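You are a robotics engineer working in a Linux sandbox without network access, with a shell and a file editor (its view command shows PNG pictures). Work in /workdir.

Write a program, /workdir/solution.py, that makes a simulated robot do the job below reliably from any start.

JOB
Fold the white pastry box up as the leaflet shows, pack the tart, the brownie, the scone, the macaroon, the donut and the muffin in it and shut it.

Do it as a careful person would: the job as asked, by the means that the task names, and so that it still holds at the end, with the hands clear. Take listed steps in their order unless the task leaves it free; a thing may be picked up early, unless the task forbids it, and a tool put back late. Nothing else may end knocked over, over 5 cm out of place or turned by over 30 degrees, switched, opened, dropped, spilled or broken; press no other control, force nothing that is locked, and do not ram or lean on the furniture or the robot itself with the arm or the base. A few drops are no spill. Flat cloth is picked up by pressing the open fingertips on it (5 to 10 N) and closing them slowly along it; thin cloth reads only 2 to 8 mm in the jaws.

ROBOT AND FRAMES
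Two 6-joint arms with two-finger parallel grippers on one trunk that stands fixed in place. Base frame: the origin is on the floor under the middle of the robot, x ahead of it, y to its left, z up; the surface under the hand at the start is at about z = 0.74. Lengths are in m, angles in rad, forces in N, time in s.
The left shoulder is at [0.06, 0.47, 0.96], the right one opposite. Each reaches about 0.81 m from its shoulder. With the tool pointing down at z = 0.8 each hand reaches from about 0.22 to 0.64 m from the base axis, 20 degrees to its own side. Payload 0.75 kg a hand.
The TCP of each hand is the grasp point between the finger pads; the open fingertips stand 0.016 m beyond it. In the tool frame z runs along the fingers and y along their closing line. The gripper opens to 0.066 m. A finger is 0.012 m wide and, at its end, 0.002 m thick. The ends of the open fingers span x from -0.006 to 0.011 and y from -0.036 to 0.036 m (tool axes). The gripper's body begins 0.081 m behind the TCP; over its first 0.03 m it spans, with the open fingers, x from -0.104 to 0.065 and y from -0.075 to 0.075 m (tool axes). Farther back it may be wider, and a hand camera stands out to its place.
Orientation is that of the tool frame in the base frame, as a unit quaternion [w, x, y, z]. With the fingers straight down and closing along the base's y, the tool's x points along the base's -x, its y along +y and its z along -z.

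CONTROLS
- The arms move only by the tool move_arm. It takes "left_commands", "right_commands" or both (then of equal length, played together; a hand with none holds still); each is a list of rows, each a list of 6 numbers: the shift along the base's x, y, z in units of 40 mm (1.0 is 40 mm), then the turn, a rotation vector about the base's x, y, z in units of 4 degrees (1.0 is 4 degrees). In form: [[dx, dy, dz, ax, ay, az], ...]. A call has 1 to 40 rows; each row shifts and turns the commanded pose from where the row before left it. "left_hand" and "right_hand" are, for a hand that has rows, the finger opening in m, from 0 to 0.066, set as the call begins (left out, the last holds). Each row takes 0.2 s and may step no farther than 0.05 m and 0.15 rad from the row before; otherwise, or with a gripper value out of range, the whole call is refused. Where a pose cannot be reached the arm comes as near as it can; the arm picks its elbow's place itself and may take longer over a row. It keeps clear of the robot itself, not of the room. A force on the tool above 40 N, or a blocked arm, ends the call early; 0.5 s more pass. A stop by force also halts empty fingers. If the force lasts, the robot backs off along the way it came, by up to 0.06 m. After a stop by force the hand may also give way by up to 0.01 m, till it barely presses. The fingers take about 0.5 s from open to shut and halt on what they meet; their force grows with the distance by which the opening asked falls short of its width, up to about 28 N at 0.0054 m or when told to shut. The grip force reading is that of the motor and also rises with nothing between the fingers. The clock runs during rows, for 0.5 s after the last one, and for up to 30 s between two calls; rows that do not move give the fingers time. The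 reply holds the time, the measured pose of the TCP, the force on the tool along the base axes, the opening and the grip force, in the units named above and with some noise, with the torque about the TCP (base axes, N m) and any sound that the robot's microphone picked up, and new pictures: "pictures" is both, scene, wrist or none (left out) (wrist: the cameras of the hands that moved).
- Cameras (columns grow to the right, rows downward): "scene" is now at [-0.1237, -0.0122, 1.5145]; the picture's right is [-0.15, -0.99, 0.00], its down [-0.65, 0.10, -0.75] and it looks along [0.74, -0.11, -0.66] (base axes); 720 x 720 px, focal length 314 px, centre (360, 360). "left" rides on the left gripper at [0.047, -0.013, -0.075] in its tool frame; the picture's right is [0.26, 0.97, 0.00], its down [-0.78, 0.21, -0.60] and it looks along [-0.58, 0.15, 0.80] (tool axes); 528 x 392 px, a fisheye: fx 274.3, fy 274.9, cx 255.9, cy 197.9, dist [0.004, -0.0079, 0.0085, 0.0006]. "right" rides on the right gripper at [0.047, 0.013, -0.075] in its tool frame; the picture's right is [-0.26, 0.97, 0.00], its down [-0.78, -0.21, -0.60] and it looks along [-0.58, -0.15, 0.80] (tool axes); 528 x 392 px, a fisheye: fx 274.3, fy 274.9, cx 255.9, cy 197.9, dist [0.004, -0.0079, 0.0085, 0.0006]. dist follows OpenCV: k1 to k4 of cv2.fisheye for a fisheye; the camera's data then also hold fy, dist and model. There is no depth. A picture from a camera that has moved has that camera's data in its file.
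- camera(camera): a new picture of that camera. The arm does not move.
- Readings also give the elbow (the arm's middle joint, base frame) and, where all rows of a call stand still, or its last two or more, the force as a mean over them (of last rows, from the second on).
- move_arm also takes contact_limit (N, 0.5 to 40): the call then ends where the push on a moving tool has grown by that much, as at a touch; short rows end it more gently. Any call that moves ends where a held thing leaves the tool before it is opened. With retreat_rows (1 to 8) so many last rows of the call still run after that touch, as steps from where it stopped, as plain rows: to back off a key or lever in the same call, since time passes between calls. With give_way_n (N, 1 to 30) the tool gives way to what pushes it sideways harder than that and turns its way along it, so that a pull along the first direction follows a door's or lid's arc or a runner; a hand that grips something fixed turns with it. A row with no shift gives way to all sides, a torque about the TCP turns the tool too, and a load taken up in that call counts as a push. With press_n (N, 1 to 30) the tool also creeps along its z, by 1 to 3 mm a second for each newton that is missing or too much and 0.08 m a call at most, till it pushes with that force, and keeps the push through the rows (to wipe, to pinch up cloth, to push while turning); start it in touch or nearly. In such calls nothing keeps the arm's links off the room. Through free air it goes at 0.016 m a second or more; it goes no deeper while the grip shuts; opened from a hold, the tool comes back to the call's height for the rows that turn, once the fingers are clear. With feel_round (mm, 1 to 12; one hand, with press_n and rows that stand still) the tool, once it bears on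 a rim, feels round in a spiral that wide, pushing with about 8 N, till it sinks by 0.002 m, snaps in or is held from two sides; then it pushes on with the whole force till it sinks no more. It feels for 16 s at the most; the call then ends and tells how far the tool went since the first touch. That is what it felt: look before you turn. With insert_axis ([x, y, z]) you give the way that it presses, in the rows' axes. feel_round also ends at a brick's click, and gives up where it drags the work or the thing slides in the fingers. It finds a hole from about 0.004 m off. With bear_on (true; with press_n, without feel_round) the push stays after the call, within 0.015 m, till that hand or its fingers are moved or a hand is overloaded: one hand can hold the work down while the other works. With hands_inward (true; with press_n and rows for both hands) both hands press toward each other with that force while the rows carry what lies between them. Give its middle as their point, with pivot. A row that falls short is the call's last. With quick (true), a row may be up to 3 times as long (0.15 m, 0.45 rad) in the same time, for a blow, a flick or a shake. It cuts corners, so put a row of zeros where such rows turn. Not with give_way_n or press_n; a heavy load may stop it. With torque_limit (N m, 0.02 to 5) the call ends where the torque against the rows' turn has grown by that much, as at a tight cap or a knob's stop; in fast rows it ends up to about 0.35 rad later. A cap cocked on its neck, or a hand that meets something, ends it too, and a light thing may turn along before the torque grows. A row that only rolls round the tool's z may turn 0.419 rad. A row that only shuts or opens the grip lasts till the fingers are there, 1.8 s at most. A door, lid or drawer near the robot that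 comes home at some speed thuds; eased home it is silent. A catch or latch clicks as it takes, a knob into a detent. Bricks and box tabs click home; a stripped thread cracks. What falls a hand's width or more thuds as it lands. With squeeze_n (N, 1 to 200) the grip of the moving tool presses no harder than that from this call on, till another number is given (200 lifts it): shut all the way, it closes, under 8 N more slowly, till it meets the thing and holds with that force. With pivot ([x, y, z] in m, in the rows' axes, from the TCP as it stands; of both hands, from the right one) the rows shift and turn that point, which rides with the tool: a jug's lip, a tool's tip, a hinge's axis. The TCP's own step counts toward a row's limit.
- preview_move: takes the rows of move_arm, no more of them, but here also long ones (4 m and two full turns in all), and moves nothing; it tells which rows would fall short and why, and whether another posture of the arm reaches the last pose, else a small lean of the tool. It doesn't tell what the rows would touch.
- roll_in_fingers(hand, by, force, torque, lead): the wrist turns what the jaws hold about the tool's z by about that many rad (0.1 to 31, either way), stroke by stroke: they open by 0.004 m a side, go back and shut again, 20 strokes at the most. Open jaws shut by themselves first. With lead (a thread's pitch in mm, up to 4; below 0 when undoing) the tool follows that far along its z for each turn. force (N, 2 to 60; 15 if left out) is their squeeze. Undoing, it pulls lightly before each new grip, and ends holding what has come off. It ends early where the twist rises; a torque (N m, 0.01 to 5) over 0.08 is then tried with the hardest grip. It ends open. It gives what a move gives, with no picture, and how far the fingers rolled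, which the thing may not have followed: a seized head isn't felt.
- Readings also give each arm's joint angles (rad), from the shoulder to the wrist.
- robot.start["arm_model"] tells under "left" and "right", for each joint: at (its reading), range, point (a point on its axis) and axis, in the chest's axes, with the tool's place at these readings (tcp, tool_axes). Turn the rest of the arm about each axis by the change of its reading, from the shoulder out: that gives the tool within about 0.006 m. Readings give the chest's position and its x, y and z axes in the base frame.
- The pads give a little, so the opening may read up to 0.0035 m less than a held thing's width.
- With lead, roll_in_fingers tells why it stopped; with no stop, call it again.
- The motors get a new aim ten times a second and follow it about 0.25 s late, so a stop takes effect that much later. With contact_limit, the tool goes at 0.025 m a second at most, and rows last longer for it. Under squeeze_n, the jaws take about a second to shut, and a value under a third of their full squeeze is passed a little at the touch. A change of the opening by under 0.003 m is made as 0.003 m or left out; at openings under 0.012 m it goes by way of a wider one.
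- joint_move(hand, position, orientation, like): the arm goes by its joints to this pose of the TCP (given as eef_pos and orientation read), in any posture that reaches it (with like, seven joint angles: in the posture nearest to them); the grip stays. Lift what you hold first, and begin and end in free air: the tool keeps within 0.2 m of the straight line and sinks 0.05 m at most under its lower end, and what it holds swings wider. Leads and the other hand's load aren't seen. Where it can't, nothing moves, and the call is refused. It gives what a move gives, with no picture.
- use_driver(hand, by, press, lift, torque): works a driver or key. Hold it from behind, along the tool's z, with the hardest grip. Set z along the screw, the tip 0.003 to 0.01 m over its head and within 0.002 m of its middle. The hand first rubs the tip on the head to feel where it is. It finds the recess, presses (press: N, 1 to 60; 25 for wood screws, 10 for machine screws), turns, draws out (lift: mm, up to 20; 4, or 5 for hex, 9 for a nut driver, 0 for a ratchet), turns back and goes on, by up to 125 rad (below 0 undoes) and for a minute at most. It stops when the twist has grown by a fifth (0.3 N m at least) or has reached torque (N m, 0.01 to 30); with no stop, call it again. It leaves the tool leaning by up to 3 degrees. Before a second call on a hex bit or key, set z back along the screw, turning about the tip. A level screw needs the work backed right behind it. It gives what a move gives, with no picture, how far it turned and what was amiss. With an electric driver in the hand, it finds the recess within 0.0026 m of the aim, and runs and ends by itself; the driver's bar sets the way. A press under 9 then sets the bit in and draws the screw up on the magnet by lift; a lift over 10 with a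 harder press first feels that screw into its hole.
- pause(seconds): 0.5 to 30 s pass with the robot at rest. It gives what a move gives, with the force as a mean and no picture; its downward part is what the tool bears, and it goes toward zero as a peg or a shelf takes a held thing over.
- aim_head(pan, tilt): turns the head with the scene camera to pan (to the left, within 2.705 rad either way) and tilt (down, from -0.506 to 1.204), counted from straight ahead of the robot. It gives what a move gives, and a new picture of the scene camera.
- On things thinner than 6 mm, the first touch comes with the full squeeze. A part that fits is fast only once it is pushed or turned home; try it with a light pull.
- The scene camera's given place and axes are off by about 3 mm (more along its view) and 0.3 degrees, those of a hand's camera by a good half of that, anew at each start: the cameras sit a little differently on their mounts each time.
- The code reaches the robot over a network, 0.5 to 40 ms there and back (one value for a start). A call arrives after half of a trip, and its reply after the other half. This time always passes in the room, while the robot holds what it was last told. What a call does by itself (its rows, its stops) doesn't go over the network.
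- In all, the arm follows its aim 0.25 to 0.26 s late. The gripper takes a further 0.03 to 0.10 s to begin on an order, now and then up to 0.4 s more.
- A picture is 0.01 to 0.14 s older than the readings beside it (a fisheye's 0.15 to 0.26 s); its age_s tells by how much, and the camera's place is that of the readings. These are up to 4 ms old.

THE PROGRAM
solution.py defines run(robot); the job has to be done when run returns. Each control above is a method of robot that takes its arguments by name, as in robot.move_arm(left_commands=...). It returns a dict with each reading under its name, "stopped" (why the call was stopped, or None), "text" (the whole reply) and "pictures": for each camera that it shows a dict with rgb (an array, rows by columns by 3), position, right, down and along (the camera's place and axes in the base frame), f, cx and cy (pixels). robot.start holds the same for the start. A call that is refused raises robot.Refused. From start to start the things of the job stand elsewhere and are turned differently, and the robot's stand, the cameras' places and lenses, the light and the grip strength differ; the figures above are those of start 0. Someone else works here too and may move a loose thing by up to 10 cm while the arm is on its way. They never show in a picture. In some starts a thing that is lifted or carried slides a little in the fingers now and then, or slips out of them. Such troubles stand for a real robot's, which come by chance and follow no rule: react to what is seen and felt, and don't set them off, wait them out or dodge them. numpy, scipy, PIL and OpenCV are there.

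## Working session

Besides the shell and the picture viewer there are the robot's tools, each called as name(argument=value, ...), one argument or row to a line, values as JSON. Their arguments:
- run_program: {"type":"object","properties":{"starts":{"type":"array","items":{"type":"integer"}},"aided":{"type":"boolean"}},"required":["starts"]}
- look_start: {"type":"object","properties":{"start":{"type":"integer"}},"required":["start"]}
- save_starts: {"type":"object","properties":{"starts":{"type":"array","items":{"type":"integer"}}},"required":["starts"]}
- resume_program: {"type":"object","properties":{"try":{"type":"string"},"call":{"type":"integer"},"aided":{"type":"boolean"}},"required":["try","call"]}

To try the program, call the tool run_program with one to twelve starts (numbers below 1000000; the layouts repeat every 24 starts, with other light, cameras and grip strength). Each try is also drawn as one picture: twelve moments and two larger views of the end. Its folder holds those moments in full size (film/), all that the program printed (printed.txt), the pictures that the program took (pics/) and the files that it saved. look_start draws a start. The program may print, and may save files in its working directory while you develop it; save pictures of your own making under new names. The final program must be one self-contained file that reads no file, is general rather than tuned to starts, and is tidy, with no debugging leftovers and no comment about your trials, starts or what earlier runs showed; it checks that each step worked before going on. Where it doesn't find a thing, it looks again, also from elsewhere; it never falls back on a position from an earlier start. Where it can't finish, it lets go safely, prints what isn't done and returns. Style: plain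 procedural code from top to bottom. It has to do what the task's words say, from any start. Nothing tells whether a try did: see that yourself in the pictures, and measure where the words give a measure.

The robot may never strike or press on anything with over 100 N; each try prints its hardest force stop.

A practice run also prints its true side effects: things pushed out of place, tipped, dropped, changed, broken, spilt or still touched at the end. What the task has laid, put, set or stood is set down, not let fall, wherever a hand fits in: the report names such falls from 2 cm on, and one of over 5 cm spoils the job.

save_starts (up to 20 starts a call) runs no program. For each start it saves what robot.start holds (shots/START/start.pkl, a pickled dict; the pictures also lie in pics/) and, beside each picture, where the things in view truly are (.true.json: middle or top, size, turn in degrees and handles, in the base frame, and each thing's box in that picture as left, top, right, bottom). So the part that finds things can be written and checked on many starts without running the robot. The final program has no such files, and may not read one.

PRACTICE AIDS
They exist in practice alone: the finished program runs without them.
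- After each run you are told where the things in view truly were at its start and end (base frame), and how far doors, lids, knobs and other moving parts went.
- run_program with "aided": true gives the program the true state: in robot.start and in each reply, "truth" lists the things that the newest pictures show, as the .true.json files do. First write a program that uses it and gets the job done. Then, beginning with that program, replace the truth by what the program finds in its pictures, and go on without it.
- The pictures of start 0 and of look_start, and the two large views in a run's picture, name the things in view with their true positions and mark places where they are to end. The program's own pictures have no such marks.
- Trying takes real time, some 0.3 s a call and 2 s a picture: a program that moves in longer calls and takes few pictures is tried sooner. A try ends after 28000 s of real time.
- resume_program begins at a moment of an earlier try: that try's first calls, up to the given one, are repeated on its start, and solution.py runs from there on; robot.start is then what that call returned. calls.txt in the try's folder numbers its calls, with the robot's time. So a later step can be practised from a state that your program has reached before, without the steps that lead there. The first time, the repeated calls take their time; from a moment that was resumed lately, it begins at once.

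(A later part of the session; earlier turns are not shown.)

```bash
cd /workdir; cat dev/p6_hold.py; cat dev/dbg.py; cat dev/e0.py; cat sm.py
```

```text
# ---------------------------------------------------------------- keeping the box in sight

def set_creases(degrees, spread=0.07):
    """Note new angles of creases. Those known only roughly are springy, and each picture may correct them."""
    for name, angle in degrees.items():
        reset([CREASE[name]], np.radians(angle), spread)
        state['springy'][name] = spread > 0.01


def crease_angle(name):
    return np.degrees(state['x'][CREASE[name]])


def fit_scene(view, moved=0.01):
    """Fit the box to a picture of the scene camera, searching widely if it is not where it was."""
    loosen(BOX, [moved, moved, 4 * moved])
    loosen([CREASE[name] for name, springy in state['springy'].items() if springy and state['cov'][CREASE[name], CREASE[name]] < 0.003], 0.05)
    count, share = fit_view(view, (8, 5, 3, 2, 2))
    if share < 0.7:
        near = dict(view)
        loosen(BOX, [0.1, 0.1, 0.4])
        found, wide = fit_view(view, (5, 3, 2, 2), search_box(view))
        if wide < share + 0.15 or found < count:
            view.update(near)
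    accept(view)


def fit_close(view):
    loosen(BOX, [0.004, 0.004, 0.016])
    count, share = fit_view(view, (16, 10, 6, 4, 3, 2))
    if count >= 15 and share > 0.4:
        accept(view)


def look_over(moved=0.01):
    view = snapshot('scene')
    fit_scene(view, moved)
    return view


def look_close(hand):
    """Fit the box to the picture that came with the hand's last move, after a look from above."""
    view, before = hand_view(hand), state['x'][BOX].copy()
    look_over()
    fit_close(view)
    if np.abs((state['x'][BOX] - before) / [0.025, 0.025, 0.2]).max() > 1:
        raise Mishap('the box has been moved')


def approach(hand, pose, opening, **options):
    """Travel to a pose beside the work and look from there."""
    make_way(hand, pose)
    travel(hand, pose, grip={hand: opening}, squeeze_n=200, look=True, **options)
    look_close(hand)


def judge(hand, candidates):
    """Which of some sets of crease angles the hand's last picture and one from above bear out; returns its number."""
    close, above = hand_view(hand), snapshot('scene')
    weights = 1 + np.isin(MARKS['panel'], [panel for name in candidates[0] for panel in family(name)])
    prior, fits, scores = {'fit': (state['x'], state['cov'])}, [], []
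    for degrees in candidates:
        accept(prior)
        set_creases(degrees, 0.1)
        fit_scene(above)
        fit_close(close)
        fits.append({'fit': (state['x'], state['cov'])})
        scores.append(sum(weights @ (2 * view['met'] - view['wanted']) for view in (above, close)))
    state['scores'] = scores
    accept(fits[np.argmax(scores)])
    return np.argmax(scores)


# ---------------------------------------------------------------- holding and sliding the box

FRONT_HOLDS = [(x, -0.182) for x in (0, 0.03, -0.03, 0.06, -0.06)]
FLOOR_HOLDS = [(x, y) for y in (0.02, 0.045, 0.07) for x in (0, 0.025, -0.025)]
DRAG_HOLDS = [(0, y) for y in (0, 0.03, -0.03, 0.06, -0.06)]


def lowest_corner(tool, y):
    """The corner of a fingertip that meets a level surface first."""
    slope = np.clip(-tool[2, 0] / 0.05, -1, 1)
    return np.array([0.004 + 0.005 * slope, y, 0.016])


def outward_heading(hand, place):
    return np.arctan2(place[1] - SHOULDER[hand][1], place[0] - SHOULDER[hand][0])


def hold_pose(place, heading, lean):
    """Both open fingertips stand on a place, given in the box frame."""
    tool = tool_axes(box_heading(heading), about_z(box_heading(heading))[:, 0], lean)
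    return tip_pose(box_point(*place), tool, lowest_corner(tool, 0.0))


def hold_need(hand, places):
    def dislike(place, heading, lean):
        swing = wrap(box_heading(heading) - outward_heading(hand, box_point(*place)))
        return 0.03 * places.index(place) + 0.3 * swing ** 2 + ((lean - 38) / 70) ** 2

    ahead = 15 * round(np.degrees(outward_heading(hand, (0.4, 0.1)) - box_heading(0)) / 15)
    return need(hand, product(places, range(ahead - 75, ahead + 76, 15), (5, 15, 24, 32, 39, 46)), lambda *option: [hold_pose(*option)],
                dislike, OPEN, joined(standing_card(), packed_pastries()))


def with_holder(needs, places):
    """The needs of one hand, and the other hand's need to hold the box down meanwhile at one of the places."""
    holder = hold_need(other(needs[0]['hand']), places)
    centres, radii = arm_balls(holder['hand'], *need_poses(holder, state['x'][BOX]), OPEN)
    for wanted in needs:
        gaps = [gap_between((centres[:, 0, :-5], radii[:-5]), option_balls(wanted, state['x'][BOX], k)) for k in range(len(wanted['options']))]
        wanted['holder'], wanted['nearness'] = holder, (0.05 - np.array(gaps)) / 0.035
    return needs + [holder]


def turned_pose(pose, pivot, swing):
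    return pivot + swing @ (pose[0] - pivot), swing @ pose[1]


def hold(hand, pose, force):
    """Touch down with each fingertip in turn to find the level, then press with both. Returns the levelled pose."""
    make_way(hand, pose)
    travel(hand, (pose[0] + 0.012 * UP, pose[1]), grip={hand: OPEN}, squeeze_n=200)
    middle, axis, touch = pose[0] + pose[1] @ lowest_corner(pose[1], 0.0), np.cross(UP, pose[1][:, 1]), []
    for s in (1, -1):
        corner, (tcp, tool) = lowest_corner(pose[1], s * OPEN / 2), turned_pose(pose, middle, turn(axis, 3.5 * s))
        move({hand: [(tcp + 0.003 * UP, tool)]}, push={hand: pressing(9, corner)}, step=0.004, wait=1)
        touch.append(tip_now(hand, corner)[2])
    state['touch'] = touch
    pose = turned_pose(pose, middle, turn(axis, np.clip(np.degrees((touch[1] - touch[0]) / OPEN), -3, 3)))
    move({hand: [(pose[0] + 0.008 * UP, pose[1])]}, touching=(hand,), degrees=2)
    move({hand: [pose]}, push={hand: pressing(force, lowest_corner(pose[1], 0.0))}, step=0.003, wait=1)
    return pose


def hold_for(wanted, places):
    """Have the other hand hold the box down at one of the places, clear of the work. Returns the option for that work."""
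    worker, hand = wanted['hand'], other(wanted['hand'])
    option = settle(*with_holder([wanted], places))
    avoid = option_balls(wanted, state['x'][BOX], wanted['options'].index(option))
    if is_pressing(hand):
        if state['held at'] in places and gap_between(standing_arm(hand), avoid) > 0.025:
            return option
        lift_off(hand)
    holder = hold_need(hand, places)
    best, _, trouble, _ = weigh(holder, state['x'][BOX], avoid)
    if trouble > 1.2:
        raise Mishap('the other hand finds no place to hold the box')
    pose, state['held at'] = hold_pose(*holder['options'][best]), holder['options'][best][0]
    if is_pressing(worker):
        lift_off(worker)
    if gap_between(arm_balls(hand, *raised(pose, 0.06), OPEN), standing_arm(worker)) < 0.03:
        rest(worker)
    hold(hand, pose, 23)
    return option


def carried_along(pose, change):
    """Where a pose goes when the box shifts and turns by `change`."""
    middle, swing = box_point(0, 0), about_z(change[2])
    return swing @ (pose[0] - middle) + middle + [change[0], change[1], 0], swing @ pose[1]


def standing_walls():
    return [name for name in SIDES + ('front',) if crease_angle(name) > 75]


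def wall_grasp(name, offset, finger, lean, height=0.03):
    return inner_pose(crease_spot(name, offset, finger, lean), 0.001, height, 0, 0.0)


def wall_need(hand):
    lid = card_points('back')
    return need(hand, product(standing_walls(), (0.0, 0.03, -0.03, 0.06, -0.06), (1, -1), range(-40, 41, 10)),
                lambda *option: [wall_grasp(*option), wall_grasp(*option, 0.07)],
                lambda name, offset, finger, lean: (offset / 0.15) ** 2 + (lean / 55) ** 2, 0.03, (lid, np.zeros(len(lid))))


def carry_box(hand, option, change):
    """Take a standing wall by its faces, and shift and turn the box by it."""
    approach(hand, wall_grasp(*option, 0.07), 0.036)
    tcp, tool = wall_grasp(*option)
    grasp_card(hand, (tcp, tool), 'the wall', 0.0004, 0.009)
    poses = [carried_along((tcp + 0.003 * UP, tool), share * change) for share in np.linspace(0, 1, 11)]
    state['x'][BOX] += change
    move({hand: poses + [wall_grasp(*option)]}, touching=(hand,), step=0.012, degrees=4, wait=1)
    set_jaws(hand, 0.03)
    move({hand: [wall_grasp(*option, 0.08)]})
    look_over(0.02)


def drag_box(hand, option, change):
    """Shift the box under two fingertips. It cannot be turned that way."""
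    tcp, tool = hold(hand, hold_pose(*option), 14)
    way = np.r_[change[:2], 0.0]
    move({hand: [(tcp + way + 0.004 * unit(way), tool)]}, push={hand: pressing(14, lowest_corner(tool, 0.0), 0.3 * unit(way) - UP)}, step=0.01)
    state['x'][BOX] += change
    lift_off(hand, 0.07)
    look_over()


def plan_leg(target):
    """How a hand can take the box to a pose, or a part of the way: by a wall if it can, else by dragging it."""
    change = np.r_[target[:2] - state['x'][BOX[:2]], wrap(target[2] - state['x'][BOX[2]])]
    for step in (carry_box, drag_box) if standing_walls() else (drag_box,):
        needs = {hand: wall_need(hand) if step is carry_box else hold_need(hand, DRAG_HOLDS) for hand in HANDS}
        for share in (1.0, 0.6, 0.3):
            leg = share * change * [1, 1, step is carry_box]
            path = state['x'][BOX] + np.outer((0, 0.5, 1), leg)
            cost, option, hand = min((*best_option(needs[hand], path), hand) for hand in HANDS)
            if cost < TOO_HARD:
                return step, hand, option, leg
    raise Mishap('no hand can move the box')


def move_box(target):
    """Bring the box to a new pose, in as many legs as the hands' reach asks for."""
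    for _ in range(5):
        turning = wrap(target[2] - state['x'][BOX[2]]) if standing_walls() else 0.0
        if np.abs(np.r_[target[:2] - state['x'][BOX[:2]], turning] / [0.008, 0.01, 0.045]).max() < 1:
            return
        step, hand, option, leg = plan_leg(target)
        rest(other(hand))
        step(hand, option, leg)


# ---------------------------------------------------------------- making room for a step

def moved_points(points, boxes):
    """Points given in the box frame, for each of many poses of the box."""
    c, s = np.cos(boxes[..., 2:]), np.sin(boxes[..., 2:])
    x, y = boxes[..., :1] + c * points[:, 0] - s * points[:, 1], boxes[..., 1:2] + s * points[:, 0] + c * points[:, 1]
    return np.stack([x, y, 0 * x + points[:, 2] + TABLE], -1)


def box_clearance(boxes, lifts_lid):
    """How well the box keeps on the table and off the leaflet and the platform at these poses; under 0 will not do."""
    card = in_box(card_points())[::2]
    placed = moved_points(card, boxes)
    floor = moved_points(np.array([(*corner, 0.0) for corner in PANELS['floor'][3]]), boxes)
    platform = np.where(lifts_lid | (card[:, 2] > 0.02), placed[..., 0] - PLATFORM_FRONT - 0.008, 1.0)
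    return np.minimum(within_table(floor).min(-1) + 0.02, np.minimum(gap_to_leaflet(placed) - 0.014, platform).min(-1))


def lies_on_card(place):
    return hidden_by_box({'pos': place - 0.1 * UP}, frames_with({}), place[None], 0.0)[0]


def swept_places(paths, places, margin=0.0):
    """At which of some places the card would push a pastry on each of these paths, or bears it already."""
    card, centres = in_box(card_points()), pastry_balls(places)[0]
    card, gaps = card[card[:, 2] < 0.04][::2], np.zeros(paths.shape[:2] + (len(centres),))
    for k in range(paths.shape[1]):
        gaps[:, k] = np.linalg.norm(moved_points(card, paths[:, k])[:, :, None, :2] - centres[:, :2], axis=-1).min(1)
    gaps -= PASTRY_RADIUS + margin
    pushed = (gaps[:, 1:-1].min(1) < np.minimum(0.002, gaps[:, 0] - 0.003)) | (gaps[:, -1] < 0.006)
    return pushed | np.array([lies_on_card(centre) for centre in centres], bool)


def best_place(needs, lifts_lid, stuck):
    """The cost of the pose of the box that suits these needs best, the way there, and the pastries that are in the way.
    Those marked as stuck cannot be moved."""
    now, fees = state['x'][BOX].copy(), np.where(stuck, 12.0, 1.2)
    turns = np.radians(np.arange(-12, 49, 5)) if standing_walls() else now[2]
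    grid = np.meshgrid(np.arange(0.28, 0.53, 0.0125), np.arange(-0.04, 0.33, 0.02), turns)
    boxes = np.vstack([now, np.stack(grid, -1).reshape(-1, 3)])
    boxes = boxes[box_clearance(boxes, lifts_lid) >= 0]
    paths = now + np.linspace(0, 1, 6)[:, None] * (boxes - now)[:, None]
    paths = paths[box_clearance(paths[:, 1:-1], False).min(1) > min(0.0, box_clearance(now, False)) - 0.012]
    if not len(paths):
        raise Mishap('there is no room for the box')
    swept, way = swept_places(paths, places_of(state['loose'])), np.linalg.norm((paths[:, -1] - now) * [1, 1, 0.1], axis=1)
    toll = 0.4 * (way > 0) + 1.5 * way
    bound = toll + swept @ fees
    for wanted in needs:
        for k in np.flatnonzero(bound < bound.min() + 24):
            trouble = np.maximum(strain(wanted['hand'], *need_poses(wanted, paths[k, -1])).max(1), wanted['crowding'])
            bound[k] += (cost_of(trouble, 0.88) + wanted['dislike']).min()
    best = (np.inf, None, None)
    for k in np.argsort(bound)[:400]:
        if bound[k] >= best[0]:
            break
        weighed = [weigh(wanted, paths[k, -1], limit=0.88) for wanted in needs]
        blocked = np.any([swept[k]] + [entry[3] for entry in weighed], 0)
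        best = min(best, (toll[k] + blocked @ fees + sum(entry[1] for entry in weighed), k, blocked), key=lambda b: b[0])
    return best[0], paths[best[1]], best[2]


def in_the_way(needs, path, places):
    """At which places a pastry would hinder the box on this path, or the hands at its end."""
    hindering = swept_places(path[None], places, 0.008)[0]
    for wanted in needs:
        hindering |= gaps_to_each(option_balls(wanted, path[-1], weigh(wanted, path[-1], limit=0.88)[0]), pastry_balls(places)) < 0.014
    return hindering


def make_room(needs, lifts_lid=False):
    """Slide the box to where the hands can meet these needs; pastries in the way are set aside first."""
    let_go()
    find_pastries()
    stuck = np.zeros(len(state['loose']), bool)
    for _ in range(14):
        _, path, blocked = best_place(needs, lifts_lid, stuck)
        if not (blocked & ~stuck).any():
            break
        spots = free_spots()
        if set_aside([state['loose'][k] for k in np.flatnonzero(blocked)], spots, in_the_way(needs, path, spots), (0.38, -0.26)):
            find_pastries()
            stuck = np.zeros(len(state['loose']), bool)
        else:
            stuck |= blocked
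    if blocked.any():
        raise Mishap('pastries stay in the way')
    move_box(path[-1])


def insist(wanted):
    option = choose(wanted)
    if option is None:
        raise Mishap('the hands cannot reach the work')
    return option


def settle(*needs, lifts_lid=False):
    """The best option for the first need; room is made first if one of the needs cannot be met as things lie."""
    if any(choose(wanted) is None for wanted in needs) or box_clearance(state['x'][BOX], lifts_lid) < -0.008:
        make_room(needs, lifts_lid)
    return insist(needs[0])




import pickle, time, base64, traceback
np.set_printoptions(linewidth=200, precision=1, suppress=True)
LOG = []
TRUE_NAMES={'left side':'side-','right side':'side+','left front ear':'front ear-','right front ear':'front ear+','left back ear':'back ear-','right back ear':'back ear+','front wall':'front','wall top':'top','inner wall':'inner','back wall':'back','lid':'lid','left lid wing':'wing-','right lid wing':'wing+','lid flap':'flap'}
SHORT={'side-':'s-','side+':'s+','front ear-':'fe-','front ear+':'fe+','back ear-':'be-','back ear+':'be+','front':'F','top':'T','inner':'I','back':'B','lid':'L','wing-':'w-','wing+':'w+','flap':'fl','floor':'P'}
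MIDS={'floor':(0,0),'front':(0,-0.1305),'top':(0,-0.159),'inner':(0,-0.187),'back':(0,0.1305),'lid':(0,0.2575),'flap':(0,0.3805)}
for _s,_t in ((1,'+'),(-1,'-')): MIDS.update({'side'+_t:(_s*0.127,0),'front ear'+_t:(_s*0.127,-0.1315),'back ear'+_t:(_s*0.127,0.131),'wing'+_t:(_s*0.119,0.2575)})
PASTRY_NAMES=('tart','brownie','scone','macaroon','donut','muffin')
def true_angles(r):
    out={}
    for t in r.get('truth',[]):
        n=TRUE_NAMES.get(t['name'].replace('white pastry box','').strip())
        if n and 'now' in t: out[n]=t['now']
    return out
def parts(r):
    return ' '.join('%s%.0f'%(SHORT[n]+'=',a) for n,a in true_angles(r).items() if abs(a)>1.5)
def truth_pose(r):
    seen={}; A=state['x'][CREASES].copy(); b=None
    for t in r.get('truth',[]):
        k=t['name'].replace('white pastry box','').strip(); n='floor' if k=='' else TRUE_NAMES.get(k)
        if n: seen[n]=t['centre']
        if n=='floor': b=np.r_[t['centre'][:2],np.radians(t['yaw'])]
        if n and n!='floor': A[HINGES.index(n)]=np.radians(t['now'])
    if b is None: return None,A
    def res(p):
        fr=panel_frames(p,A)
        return np.r_[np.concatenate([(fr[n][0]@[*MIDS[n],0]+fr[n][1]-c)[:2] for n,c in seen.items()]),(p[2]-b[2])*0.1]
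    return least_squares(res,b,loss='soft_l1',f_scale=0.001).x,A
def status():
    r=state['reply']; b,A=truth_pose(r); x=state['x'][BOX]
    s='box(%.0f,%.0f,%.1f)'%(x[0]*1000,x[1]*1000,np.degrees(x[2]))
    if b is not None: s+=' err(%.1f,%.1f,%.1f)'%((x[0]-b[0])*1000,(x[1]-b[1])*1000,np.degrees(x[2]-b[2]))
    off=['%s:%.0f/%.0f'%(SHORT[n],crease_angle(n),a) for n,a in true_angles(r).items() if abs(crease_angle(n)-a)>6]
    return s+(' OFF '+' '.join(off) if off else '')
def true_pastries(r):
    return {t['name']:t for t in r.get('truth',[]) if t['name'] in PASTRY_NAMES}
class Spy:
    def __init__(s,robot): s.r=robot; s.start=robot.start; s.Refused=robot.Refused
    def __getattr__(s,name):
        f=getattr(s.r,name)
        def g(**k):
            state['calls']+=1
            r=f(**k)
            if r.get('pictures'):
                LOG.append((state['calls'],state.get('tag',''),dict(r,pictures={c:{a:b for a,b in p.items() if a!='rgb'} for c,p in r['pictures'].items()}),state['x'].copy(),state['cov'].copy()))
            extra=[l for l in r['text'].split('\n') if l and not l.startswith(('left_','right_','chest','head','time','left joints','right joints','stops so far','taken'))]
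            if extra: print('  !!',state['calls'],[e[:130] for e in extra])
            return r
        return g
def say(tag,hand,point=TIP):
    a=state['arm'][hand]; p,R=pose_now(hand); g=a['goal']; r=state['reply']
    print(state['calls'],tag,hand[0],'tip',in_box(p+R@point)*1000,'err',(p+R@point-g[0]-g[1]@point)@about_z(state['x'][BOX[2]])*1000,np.degrees(rotvec(R@g[1].T)),'F',np.array(r[hand+'_ft_force']).round(),'w%.1f/%.0f'%(r[hand+'_grip_width']*1000,r[hand+'_finger_force']),parts(r) if r.get('pictures') else '')
def peek(tag=''):
    snapshot('scene'); print(state['calls'],'peek',tag,parts(state['reply']),status())
def save_state(key=None):
    s={k:v for k,v in state.items() if k not in('robot','reply','moved')}; s['key']=key
    pickle.dump(s,open('state_%d.pkl'%state['calls'],'wb'))
def traced(name,show):
    f=globals()[name]
    def g(*a,**k):
        r=f(*a,**k); text=show(r,*a,**k)
        if text: print('   ',state['calls'],name,text)
        return r
    globals()[name]=g
def share_of(view):
    return '%d/%d'%(view['met'].sum(),view['wanted'].sum())
traced('look_over',lambda v,*a:share_of(v)+' '+status())
traced('look_close',lambda r,h:h+' '+status()+' s%.1f/%.1f'%(crease_angle('side+'),crease_angle('side-')))
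traced('judge',lambda r,h,c:'%d %s %s %s'%(r,[int(s) for s in state['scores']],status(),parts(state['reply'])))
traced('hold',lambda r,h,*a:'%s %s'%(h,(np.array(state['touch'])-TABLE)*1000))
traced('settle',lambda r,*a,**k:str(np.array(r,float)))
traced('move_box',lambda r,t:'%s'%(t*[1000,1000,57.3]))
traced('carry_box',lambda r,h,o,c:'%s %s %s %s'%(h,o,c*[1000,1000,57.3],status()))
traced('easier_side',lambda r:r)
traced('pinch_up',lambda r,*a:'felt %.0f true %s'%(r,parts(state['reply'])))
def nearest_true(p):
    T=state.get('true pastries',{}); T.update(true_pastries(state['reply'])); state['true pastries']=T
    if not T: return '(%.0f,%.0f)%.2f'%(p['at'][0]*1000,p['at'][1]*1000,p['score'])
    n=min(T,key=lambda n:np.linalg.norm(np.array(T[n]['centre'][:2])-p['at'][:2])); e=(p['at'][:2]-T[n]['centre'][:2])*1000
    return '%s(%.0f,%.0f)e(%.0f,%.0f)%.2f%s'%(n[:3],p['at'][0]*1000,p['at'][1]*1000,e[0],e[1],p['score'],'' if np.isnan(p['turn']) else 'sq')
traced('find_pastries',lambda r:' '.join(nearest_true(p) for p in state['loose']))
traced('see_pastries',lambda r,*a,**k:' '.join(nearest_true(p) for p in r) or 'none')
traced('check_jaws',lambda r,h,*a:'%s %.1f/%.0f'%(h,jaws(h)[0]*1000,jaws(h)[1]))
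_attempt=attempt
STOP_AT=None
class Done(Exception): pass
def attempt(what,step,*arguments):
    key=(what,arguments)
    if state.get('key'):
        if state['key']!=key: return state.get('first')
        state['key']=None
    if STOP_AT and what.startswith(STOP_AT): save_state(key); print('STOP',state['calls'],what); raise Done()
    state['tag']=what; save_state(key); t=time.process_time()
    print('== %d t=%.0f %s %s'%(state['calls'],state['reply']['time_s'],what,arguments))
    r=_attempt(what,step,*arguments)
    if r: state['first']=r
    peek('cpu %.0f'%(time.process_time()-t))
    return r
_run=run
_start_arms=start_arms
def start_arms(robot):
    _start_arms(robot); state['calls']=0
def guarded(f):
    try: f()
    except Done: pass
    except Exception: print('CRASH',' | '.join(l.strip() for l in traceback.format_exc().split('\n')[-9:] if l.strip(' ~^')))
    pickle.dump((LOG,state['mount']),open('log.pkl','wb'))
    print('END',state['calls'],state['reply']['time_s']); print(' '*3500)
def load_state(robot):
    state.update(pickle.loads(base64.b64decode(BLOB))); state['robot']=Spy(robot); state['reply']=robot.start
def resumed(robot):
    load_state(robot)
    try: do_job(); print('The box is folded, packed and shut.')
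    except GiveUp as step: print('Not done',step)
    let_go()
    for hand in HANDS: rest(hand)
def run(robot):
    guarded(lambda: resumed(robot) if robot.start['time_s']>0.01 else _run(Spy(robot)))

import sys,re,glob
for a in sys.argv[1:]:
  for d in sorted(glob.glob('/workdir/runs/%s*'%a)):
    L=open(d+'/printed.txt').read().split('\n'); out=[]; c=0; lifts=[]; last=''
    for l in L:
        m=re.match(r'\s*(?:==|!!)?\s*(\d+) ',l)
        if m: c=int(m.group(1))
        l=l.strip()
        if not l: continue
        if ' pinch_up ' in l: lifts.append('p')
        elif 'look_close' in l and lifts and lifts[-1]=='p':
            v=[float(x) for x in re.search(r's(-?[\d.]+)/(-?[\d.]+)$',l).groups()]; lifts[-1]='%.0f'%max([x for x in v if x<60] or [0])
        elif l.startswith('=='):
            if lifts: out.append('lift:'+','.join(lifts)); lifts=[]
        elif ' peek ' in l: last=l
        elif l.startswith('!!'):
            if 'click' not in l: out.append(l[3:110])
        elif not m: out.append('@%d %s'%(c,l[:400 if 'CRASH' in l else 110]))
    print(d.split('/')[-1],'|',' | '.join(out),'|',last[:170])
```

```bash
cd /workdir; cat dev/p9_pack.py | tail -150
```

```text
    """The first slot that is still free, or else the roomiest place in the box."""
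    places = np.array(SLOTS + list(product(np.linspace(-0.05, 0.05, 11), np.linspace(-0.058, 0.072, 14))))
    taken = np.array(state['packed'] + [in_box(entry['at'])[:2] for entry in state['loose']] + [(9.0, 9.0)])
    return tuple(places[np.minimum(np.linalg.norm(places[:, None] - taken, axis=-1).min(1), 0.054).argmax()])


def pack_one():
    """Pack the next pastry. One that no hand can take straight to the box is first brought nearer."""
    if not state['loose']:
        count_packed()
        find_pastries()
        search_table()
    if len(state['packed']) >= PASTRY_COUNT:
        return
    if not state['loose']:
        raise Mishap('a pastry cannot be found')
    slot, order = free_slot(), sorted(state['loose'], key=lambda entry: np.linalg.norm(in_box(entry['at'])))
    for pastry in order:
        if np.isfinite(plan_carry(pastry, lambda hand, lean: slot_need(hand, slot, [lean]))[0]):
            try:
                return note_place(carry_pastry(pastry, lambda hand, lean: slot_need(hand, slot, [lean])))
            except Mishap:
                let_go()
                count_packed()
                find_pastries()
                raise
    spots = free_spots()
    if not set_aside(order, spots, np.ones(len(spots), bool), (0.34, -0.04)):
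        raise Mishap('no hand can take a pastry to the box')


def pack_needs():
    return [slot_need('right', slot, (0, 10, 20, 30)) for slot in SLOTS[:2] + SLOTS[-2:]] + shut_needs()


# ---------------------------------------------------------------- the job

CHECK_VIEWS = {'left': ((0.08, -10, -10, 0.26), (-0.05, -45, 15, 0.2), (0.0, 35, -10, 0.2), (0.12, 20, 5, 0.2)),
               'right': ((-0.08, 20, 15, 0.24), (-0.1, -20, 25, 0.19), (-0.12, 45, 25, 0.18))}


def survey():
    """Find the blank and the table's edges; then each hand looks at the blank to learn where it truly is."""
    for hand in HANDS:
        fix_aim(hand)
    move({hand: [rest_pose(hand)] for hand in HANDS}, step=0.04)
    for pan, tilt in ((0.1, 0.55), (0.3, 0.7), (-0.1, 0.7)):
        view = make_view(take_reply(dict(state['reply'], **state['robot'].aim_head(pan=pan, tilt=tilt))), 'scene')
        reset(BOX, find_blank(view)[0], [0.02, 0.02, 0.05])
        count, share = fit_view(view, (4, 3, 2, 2))
        if count > 80 and share > 0.55:
            break
    else:
        raise Mishap('the blank is not in sight')
    accept(view)
    find_room(view)
    for hand in HANDS:
        learnt = 0
        for y, swing, lean, height in CHECK_VIEWS[hand]:
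            view = view_from([hand], box_point(0, y), swing, lean, height)
            if view is not None:
                look_over(0.0005)
                if fit_view(view, (12, 8, 5, 3, 2), None if learnt else rough_aim(view))[1] > 0.45:
                    accept(view)
                    learnt += 1
        if learnt < 2:
            raise Mishap(f'the {hand} hand cannot make out the blank')


def let_go():
    """Both hands leave what they hold or bear on, and rise clear of it."""
    for hand in HANDS:
        arm = state['arm'][hand]
        for _ in range(3):
            try:
                holds, arm['holds'] = arm['holds'], None
                if holds == 'box':
                    tip_box(0)
                if arm['opening'] < 0.02:
                    set_jaws(hand, min(jaws(hand)[0] + 0.024, OPEN))
                if is_pressing(hand):
                    lift_off(hand)
                points = card_points()
                if gap_between(standing_arm(hand), (points, np.zeros(len(points)))) < 0.025:
                    draw_back(hand, 0.05, touching=(hand,))
                if not np.allclose(raised(arm['goal'], 0.06)[0], arm['goal'][0]):
                    move({hand: [raised(arm['goal'], 0.07)]})
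                break
            except (Mishap, state['robot'].Refused) as mishap:
                print(f'while letting go: {mishap}')


def attempt(what, step, *arguments):
    for number in range(4):
        try:
            if number:
                let_go()
                look_over()
            return step(*arguments)
        except (Mishap, state['robot'].Refused) as mishap:
            print(f'{what}: {mishap}')
    raise GiveUp(what)


def do_job():
    attempt('finding the box', survey)
    first = attempt('choosing a side wall', easier_side)
    second = SIDES[1 - SIDES.index(first)]
    attempt('making room for a side wall', lambda: make_room(side_needs(first)))
    attempt('folding up a side wall', fold_side, first)
    attempt('making room for the other side wall', lambda: make_room(side_needs(second, ear_needs())))
    attempt('folding up the other side wall', fold_side, second)
    for name in EARS:
        attempt('folding in the ears', fold_ear, name)
    for name in EARS[::-3]:
        attempt('pressing in the back ears', squeeze_ear, name)
    attempt('making room for the front wall', lambda: make_room(front_needs()))
    attempt('raising the front wall', raise_front)
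    attempt('rolling the front wall', roll_front)
    attempt('making room for the lid', lambda: make_room(lid_needs(), True))
    for name in WINGS + ('flap',):
        attempt('folding up the wings and the flap', fold_rim, name)
    for name in WINGS:
        attempt('pressing in the wings', flatten_wing, name)
    attempt('raising the back wall', raise_back)
    attempt('making room for packing', lambda: make_room(pack_needs(), True))
    for _ in range(3 * PASTRY_COUNT):
        if len(state['packed']) < PASTRY_COUNT:
            attempt('packing the pastries', pack_one)
    if len(state['packed']) < PASTRY_COUNT:
        raise GiveUp('packing the pastries')
    attempt('shutting the lid', shut_lid)


def run(robot):
    start_estimate()
    start_arms(robot)
    state.update({'mount': {hand: find_mount(make_view(robot.start, hand)) for hand in HANDS},
                  'springy': {}, 'edges': [], 'leaflet': None, 'loose': [], 'packed': [], 'empty': []})
    try:
        do_job()
        print('The box is folded, packed and shut.')
    except GiveUp as step:
        print(f'Not done: {step}, and all that follows it.')
    let_go()
    for hand in HANDS:
        try:
            rest(hand)
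        except (Mishap, robot.Refused) as mishap:
            print(f'The {hand} hand stays where it is: {mishap}')
```

```bash
cd /workdir; grep -n "def pinch_up" -A48 dev_080/p7_fold.py | head -80; python sm.py 082 083 084 085 086 087 088 089 090 091 | cut -c1-420
```

```text
88:def pinch_up(spot, touch, tilts):
89-    """Pin the floor with the inner fingertip, squeeze the wall's edge with the outer one and tilt the hand.
90-    Returns the angle at which the wall was last felt between the fingers."""
91-    tilt, depth = -np.degrees((touch[0] - touch[1]) / OPEN) - 0.2, tip_depth('left', spot)
92-    for _ in range(3):
93-        pin('left', spot, depth, touch[0], tilt, OPEN, 22, share=0.6, shove=3, degrees=1, wait=1)
94-        error = np.diff(tip_heights('left', spot) - touch)[0]
95-        if -0.0006 < error < 0.0003:
96-            break
97-        tilt -= np.degrees(error / OPEN)
98-    shift_aim('left', np.outer([1, 1, 0, 0, 0], 0.001 * spot['inward']), squeeze_n=7, left_hand=WALL - 0.004)
99-    depth, reached = tip_depth('left', spot), 0.0
100-    for tilt in tilts:
101-        pin('left', spot, depth + 0.001, touch[0], tilt, jaws('left')[0], 22, shove=4, degrees=5)
102-        opening, force = jaws('left')
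103-        if force < 2.5 or opening < WALL - 0.002:
104-            break
105-        reached = np.degrees(np.arcsin(np.clip((tip_heights('left', spot)[1] - touch[1]) / WALL, 0, 1)))
106-    move({'left': [inner_pose(spot, depth, 0.008, tilt, jaws('left')[0])]}, touching=('left',), step=0.004, wait=1)
107-    move({'left': [inner_pose(spot, 0.008, 0.018, 0, OPEN)]}, grip={'left': OPEN}, squeeze_n=200, look=True)
108-    return reached
109-
110-
111-def lift_side(name):
112-    """Pinch a side wall off the table till a fingertip fits under its edge."""
113-    rest('right')
114-    option = settle(lift_need(name))
115-    approach('left', inner_pose(crease_spot(name, *option), 0.008, 0.018, 0, OPEN), OPEN)
116-    for number in range(6):
117-        spot, before = crease_spot(name, *option), crease_angle(name)
118-        felt = pinch_up(spot, land(spot), (8, 14) if before < 2 else (10, 19, 27))
119-        set_creases({name: max(before, spring_back(felt))}, 0.05)
120-        look_close('left')
121-        if crease_angle(name) > (10 if number < 3 else 7.5):
122-            return
123-    raise Mishap('the side wall stays on the table')
124-
125-
126-def sweep_pose(spot, angle, bite, tilt):
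127-    """The outer finger carries a wall at this angle, with the wall's edge `bite` above the fingertip."""
128-    angle, lean = np.radians(angle), np.radians(min(-tilt, 90 - angle))
129-    height = max(WALL * np.sin(angle) - bite * np.cos(lean) + CARD, 0.002)
130-    return outer_pose(spot, bite * np.sin(lean) - WALL * np.cos(angle), height, tilt, SWEEP_OPENING)
131-
132-
133-def sweep_poses(name, offset, finger, lean, tilt):
134-    return [sweep_pose(crease_spot(name, offset, finger, lean), angle, 0.012, tilt) for angle in (0, 90, 150)]
135-
136-
082_start0 | lift:3,13 | @160 folding up the other side wall: the side wall stays on the table | lift:-0,-0,0,1,1,4,10,12 | 416 ['stopped in row 5 (right hand): the held thing left the tool; the commanded pose is now the measured o | @528 raising the back wall: the back wall does not rise | @655 The box is folded, packed and shut. | @655 END 657 1285.3 | 655 peek cpu 3 B=88 T=87 F=90 I=92 fl=87 L=93 w-=98 s+=90 s-=90
082_start1 | lift:3,14 | lift:2,12 | 180 ["left hand out of reach, approached as far as the arm can: row 2 (row 2: the arm would meet the robot' | @191 CRASH r=f(*a,**k); text=show(r,*a,**k) | File "solution.py", line 1263, in judge | close, above = make_view(state['reply'], hand), snapshot('scene') | File "solution.py", line 133, in make_view | picture = reply['pictures'][camera] | KeyError: 'left' | @191 END 191 35
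082_start3 | lift:2,12 | lift:-1,2,11 | 162 ["left hand out of reach, approached as far as the arm can: row 4 (row 4: the arm would meet the robot' | @284 raising the front wall: the front wall stays down | 329 ['stopped in row 3 (right hand): the held thing left the tool; the commanded pose is now the measured o | @561 The box is folded, packed and shut. | @561 END 563 1119.9 | 561 peek cpu 4 B=88 T=87 F=90 I=92 fl=
082_start5 | lift:1,4,12 | lift:1,2,4,14 | 349 ['stopped in row 4 (right hand): the held thing left the tool; the commanded pose is now the measured o | @570 The box is folded, packed and shut. | @570 END 572 1125.1 | 570 peek cpu 4 B=89 T=86 F=90 I=93 fl=87 L=93 w-=99 s+=90 s-=90 box(346,40,-2.4)
083_start1 | @0 left -90 0 0.2 k 17 gap 0 ball 1 | @0 left -90 0 0.23 k 27 gap -3 ball 5 | @0 left -60 0 0.21 k 17 gap 3 ball 1 | @0 left -130 0 0.21 k 19 gap 3 ball 1 | @0 left 0 0 0.2 k 33 gap 9 ball 6 | @0 left 0 0 0.23 k 39 gap 5 ball 15 | @0 left 0 0 0.26 every row is in reach | @0 left -30 0 0.24 every row is in reach | @0 left 0 20 0.24 k 33 gap 1 ball 15 | @0 left 0 20 0.28 every row is in reach | @0 left 0 4
084_start0 | @151 END 151 246.8 | 
085_start0 | @157 END 157 254.4 | 
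086_start0 | @138 no hand can move the box | @138 END 138 228.9 | 
087_start0 | @140 END 140 230.6 | 
088_start0 | @128 END 128 238.6 | 
089_start0 | @156 the side wall stays on the table | @156 END 156 288.5 | 
090_start0 | @92 TRIAL L0 Y0 touch 1.5/-0.5 real lean -0.4 yaw -0.4 w61.7: 2.8 5.8 8.4 9.8 11.6 | lean 0.0 yaw -0.3 | @108 TRIAL L-3 Y0 touch 1.4/-0.2 real lean -3.1 yaw -0.1 w64.6: 3.2 5.4 8.0 10.3 11.4 | lean -2.7 yaw -0.1 | @124 TRIAL L3 Y0 touch 1.5/-0.7 real lean 2.8 yaw -0.5 w61.0: 3.1 5.3 7.8 9.9 11.5 | lean 3.0 yaw -0.4 | @140 TRIAL L0 Y-3 touch 1.7/-0.6 real lean -0.2 yaw -3.4 w58.7: 3.4 5.5 7.6 9.6 11.2 | l
091_start1 | @116 folding up a side wall: the side wall stays on the table | @211 folding up a side wall: the side wall stays on the table | @289 folding up a side wall: the side wall stays on the table | @368 folding up a side wall: the side wall stays on the table | @368 Not done: folding up a side wall, and all that follows it. | @368 END 370 628.2 | 37 peek cpu 2  box(466,175,1.5) err(-5.9,-6.1,-0.2)
091_start16 | @124 folding up a side wall: the side wall stays on the table | @208 folding up a side wall: the side wall stays on the table | @302 folding up a side wall: the side wall stays on the table | @399 folding up a side wall: the side wall stays on the table | @399 Not done: folding up a side wall, and all that follows it. | @399 END 401 723.1 | 46 peek cpu 4  box(441,195,-31.0) err(2.6,-6.4,-0.0)
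091_start22 | lift:0,2,1,3,14 | lift:0,13 | 370 ['stopped in row 2 (right hand): the held thing left the tool; the commanded pose is now the measured o | @606 The box is folded, packed and shut. | @606 END 608 1234.3 | 606 peek cpu 4 B=88 T=87 F=90 I=93 fl=87 L=93 w-=98 s+=90 s-=90 box(394,22,-7.3)
091_start7 | @111 folding up a side wall: the side wall stays on the table | @202 folding up a side wall: the side wall stays on the table | @277 folding up a side wall: the side wall stays on the table | @366 folding up a side wall: the side wall stays on the table | @366 Not done: folding up a side wall, and all that follows it. | @366 END 368 688.2 | 36 peek cpu 2  box(447,100,-3.3) err(-2.6,4.2,0.8)
```

```bash
cd /workdir; grep -h "TRIAL\|CRASH" runs/09[2-7]*/printed.txt | cut -c1-330
```

```text
TRIAL sq4.5 preNone sh0.60 shove0 F22 L0 r4 touch 0.9/-0.8 D18 z0.9/-0.9 w63.6/6.4: 3.1(63.6/5.7) 7.0(63.6/5.4) 9.6(63.2/5.1)
TRIAL sq8.0 preNone sh0.60 shove0 F22 L0 r4 touch 1.1/-0.8 D24 z0.9/-0.6 w64.0/7.1: 3.6(64.0/6.0) 7.5(64.0/6.2) 10.2(64.0/5.6)
TRIAL sq12.0 preNone sh0.60 shove0 F22 L0 r4 touch 1.0/-0.7 D24 z0.8/-0.6 w64.4/9.6: 3.7(64.4/10.1) 7.3(64.4/9.1) 10.4(64.0/9.7)
TRIAL sq8.0 preNone sh0.60 shove3 F22 L0 r4 touch 1.3/-0.6 D23 z0.9/-0.8 w63.6/9.2: 3.5(63.6/8.3) 6.9(63.6/8.7) 10.0(63.2/7.6)
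TRIAL sq4.5 preNone sh0.85 shove0 F22 L0 r4 touch 1.3/-0.9 D23 z0.7/-1.1 w64.4/3.7: 3.9(64.4/3.9) 7.5(64.4/3.6) 9.1(52.3/1.6)
TRIAL sq8.0 preNone sh0.85 shove0 F22 L0 r4 touch 1.3/-0.6 D18 z0.9/-0.7 w64.4/5.7: 2.9(64.4/5.1) 6.5(64.4/5.5) 10.2(64.0/9.5)
TRIAL sq8.0 preNone sh0.40 shove0 F22 L0 r4 touch 1.0/-0.9 D21 z1.2/-0.7 w63.6/5.0: 3.9(63.2/9.6) 6.9(63.2/8.6) 10.1(63.2/8.7)
TRIAL sq8.0 preNone sh0.60 shove0 F22 L5 r4 touch 1.1/-0.6 D15 z1.1/-0.2 w57.7/7.7: LOST(49/1.7)
TRIAL sq8.0 preNone sh0.60 shove0 F22 L-5 r4 touch 0.9/-0.7 D17 z0.9/-0.6 w54.6/5.3: 2.9(54.6/4.4) 6.4(54.2/9.0) LOST(49/0.2)
TRIAL sq8.0 preNone sh0.60 shove0 F22 L0 r1 touch 0.7/-0.7 D21 z1.1/-0.5 w63.2/7.8: 3.2(62.8/7.6) 7.0(62.8/6.5) LOST(49/1.9)
TRIAL side- (np.float64(1.3877787807814457e-17), -1, 0) sq6.0 F22 r8 touch 1.1/-0.8 D18 z1.1/-0.4 w61.2/7.1: 2.9(61.2/7.3 D16) 28.4(49.5/0.0 D12) LOST SET 0.1
TRIAL side- (np.float64(1.3877787807814457e-17), -1, 0) sq9.0 F22 r8 touch 1.2/-0.9 D23 z0.9/-0.9 w62.4/8.7: 2.8(62.4/7.6 D21) 28.0(48.4/0.1 D17) LOST SET 2.3
TRIAL side+ (np.float64(0.020000000000000018), 1, 0) sq6.0 F22 r8 touch 1.1/-0.9 D16 z1.0/-0.8 w60.1/6.0: 2.6(60.1/6.6 D14) 26.7(46.8/0.1 D14) LOST SET 2.4
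TRIAL a0.0 sq6.0/None sh0.60 F22 L0 Y0 rows3 touch 1.1/-0.9 z0.9/-0.9 w60.5/7.1 Fz21: 7.8 held 11.1s f6.3
TRIAL a0.2 sq6.0/None sh0.35 F34 L0 Y0 rows3 touch 1.2/-0.7 z0.6/-1.2 w57.3/6.0 Fz38: 7.2 held 11.1s f5.3
TRIAL a0.1 sq10.0/None sh0.60 F22 L0 Y0 rows3 touch 1.0/-0.7 z0.9/-0.8 w60.8/8.7 Fz18: 7.8 held 11.0s f8.0
TRIAL a0.1 sq3.0/None sh0.60 F22 L0 Y0 rows3 touch 1.2/-1.0 z0.9/-0.9 w60.5/3.3 Fz21: 7.6 held 0.0s f0.0
TRIAL a0.7 sq14.0/None sh0.50 F34 L0 Y0 rows3 touch 1.0/-0.9 z0.6/-1.2 w61.6/11.9 Fz33: 7.7 held 11.1s f12.4
CRASH shift_aim(hand, np.zeros((rows, 3)), squeeze_n=squeeze, **{hand + '_hand': opening}) | File "solution.py", line 906, in shift_aim | take_stop([hand]) | File "solution.py", line 892, in take_stop | raise Mishap(state['reply']['stopped']) | <run_path>.Mishap: stopped in row 1 (left hand): the force on the tool passed its lim
TRIAL side- (np.float64(1.3877787807814457e-17), -1, 0) sq13.0 F28 r4 touch 2.5/0.7 D18 z2.4/0.5 w64.0/11.3: 3.1(64.0/10.8 D18) 12.6(63.4/11.8 D18) 17.3(63.2/10.9 D18) 17.5(47.7/0.7 D14) LOST SET 0.7
TRIAL side- (np.float64(1.3877787807814457e-17), -1, 0) sq13.0 F28 r4 touch 2.2/0.2 D20 z2.4/0.4 w61.5/10.5: 3.4(61.5/11.6 D20) 32.8(53.8/9.5 D14) SET 12.3
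TRIAL side+ (np.float64(1.3877787807814457e-17), 1, 0) sq13.0 F28 r4 touch 2.5/1.0 D16 z2.7/1.3 w65.5/11.9: 2.5(65.3/11.5 D18) 12.5(65.1/10.9 D19) 16.8(64.7/10.5 D19) 15.8(48.1/0.0 D19) LOST SET 1.3
TRIAL side- (np.float64(0.020000000000000018), -1, 0) sq13.0 F28 r4 touch 1.9/0.2 D20 z2.1/0.7 w64.2/12.8: 2.6(64.2/12.6 D20 Fi-10 Fz24) 14.2(63.7/10.3 D20 Fi-10 Fz21) 14.9(48.5/1.2 D17 Fi0 Fz14) LOST SET 0.8
TRIAL side+ (np.float64(1.3877787807814457e-17), -1, 0) sq19.0 F29 r4 touch 0.9/-0.9 D17 z1.2/-0.4 w62.1/18.6: 2.8(58.1/16.7 D18 Fi-17 Fz17) 11.0(48.6/0.1 D18 Fi-11 Fz21) LOST SET 0.0
```

```bash
cd /workdir; nproc; for d in runs/082* runs/091* runs/09[2-7]*; do echo $d $(stat -c %y $d/printed.txt | cut -c12-19) $(stat -c %y $(ls -tr $d/pics/* | head -1) | cut -c12-19) $(ls $d/pics | wc -l); done; cat ed.py; cat mk.sh
```

```text
2
runs/082_start0 04:07:56 00:00:00 378
runs/082_start1 03:44:44 00:00:00 118
runs/082_start3 04:03:20 00:00:00 328
runs/082_start5 04:02:51 00:00:00 324
runs/091_start1 05:50:27 00:00:00 178
runs/091_start16 05:51:51 00:00:00 188
runs/091_start22 06:04:27 00:00:00 350
runs/091_start7 05:51:35 00:00:00 184
runs/092_start7 06:08:09 00:00:00 16
runs/093_start7 06:16:47 00:00:00 28
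runs/094_start7 06:19:41 00:00:00 28
runs/095_start7 06:23:31 00:00:00 26
runs/096_start1 06:26:51 00:00:00 26
runs/097_start16 06:29:52 00:00:00 22
def sub(f,a,b,n=1):
    f='/workdir/dev/'+f; s=open(f).read(); assert s.count(a)>=1,(f,a); assert n==0 or s.count(a)==1,('many',f,a); open(f,'w').write(s.replace(a,b))
def redef(f,name,text):
    import re
    f='/workdir/dev/'+f; s=open(f).read(); m=re.search(r'^def %s\(.*?(?=^\S|\Z)'%name,s[s.index('def %s('%name):].replace('def ','def ',1),re.S|re.M)
    i=s.index('def %s('%name); j=re.search(r'\n\n\n|\n*\Z',s[i:]).start()+i
    open(f,'w').write(s[:i]+text.strip('\n')+s[j:] if text.strip() else s[:i]+s[j:].lstrip('\n'))
#!/bin/bash
cd /workdir/dev; cat "$@" > /workdir/solution.py
```

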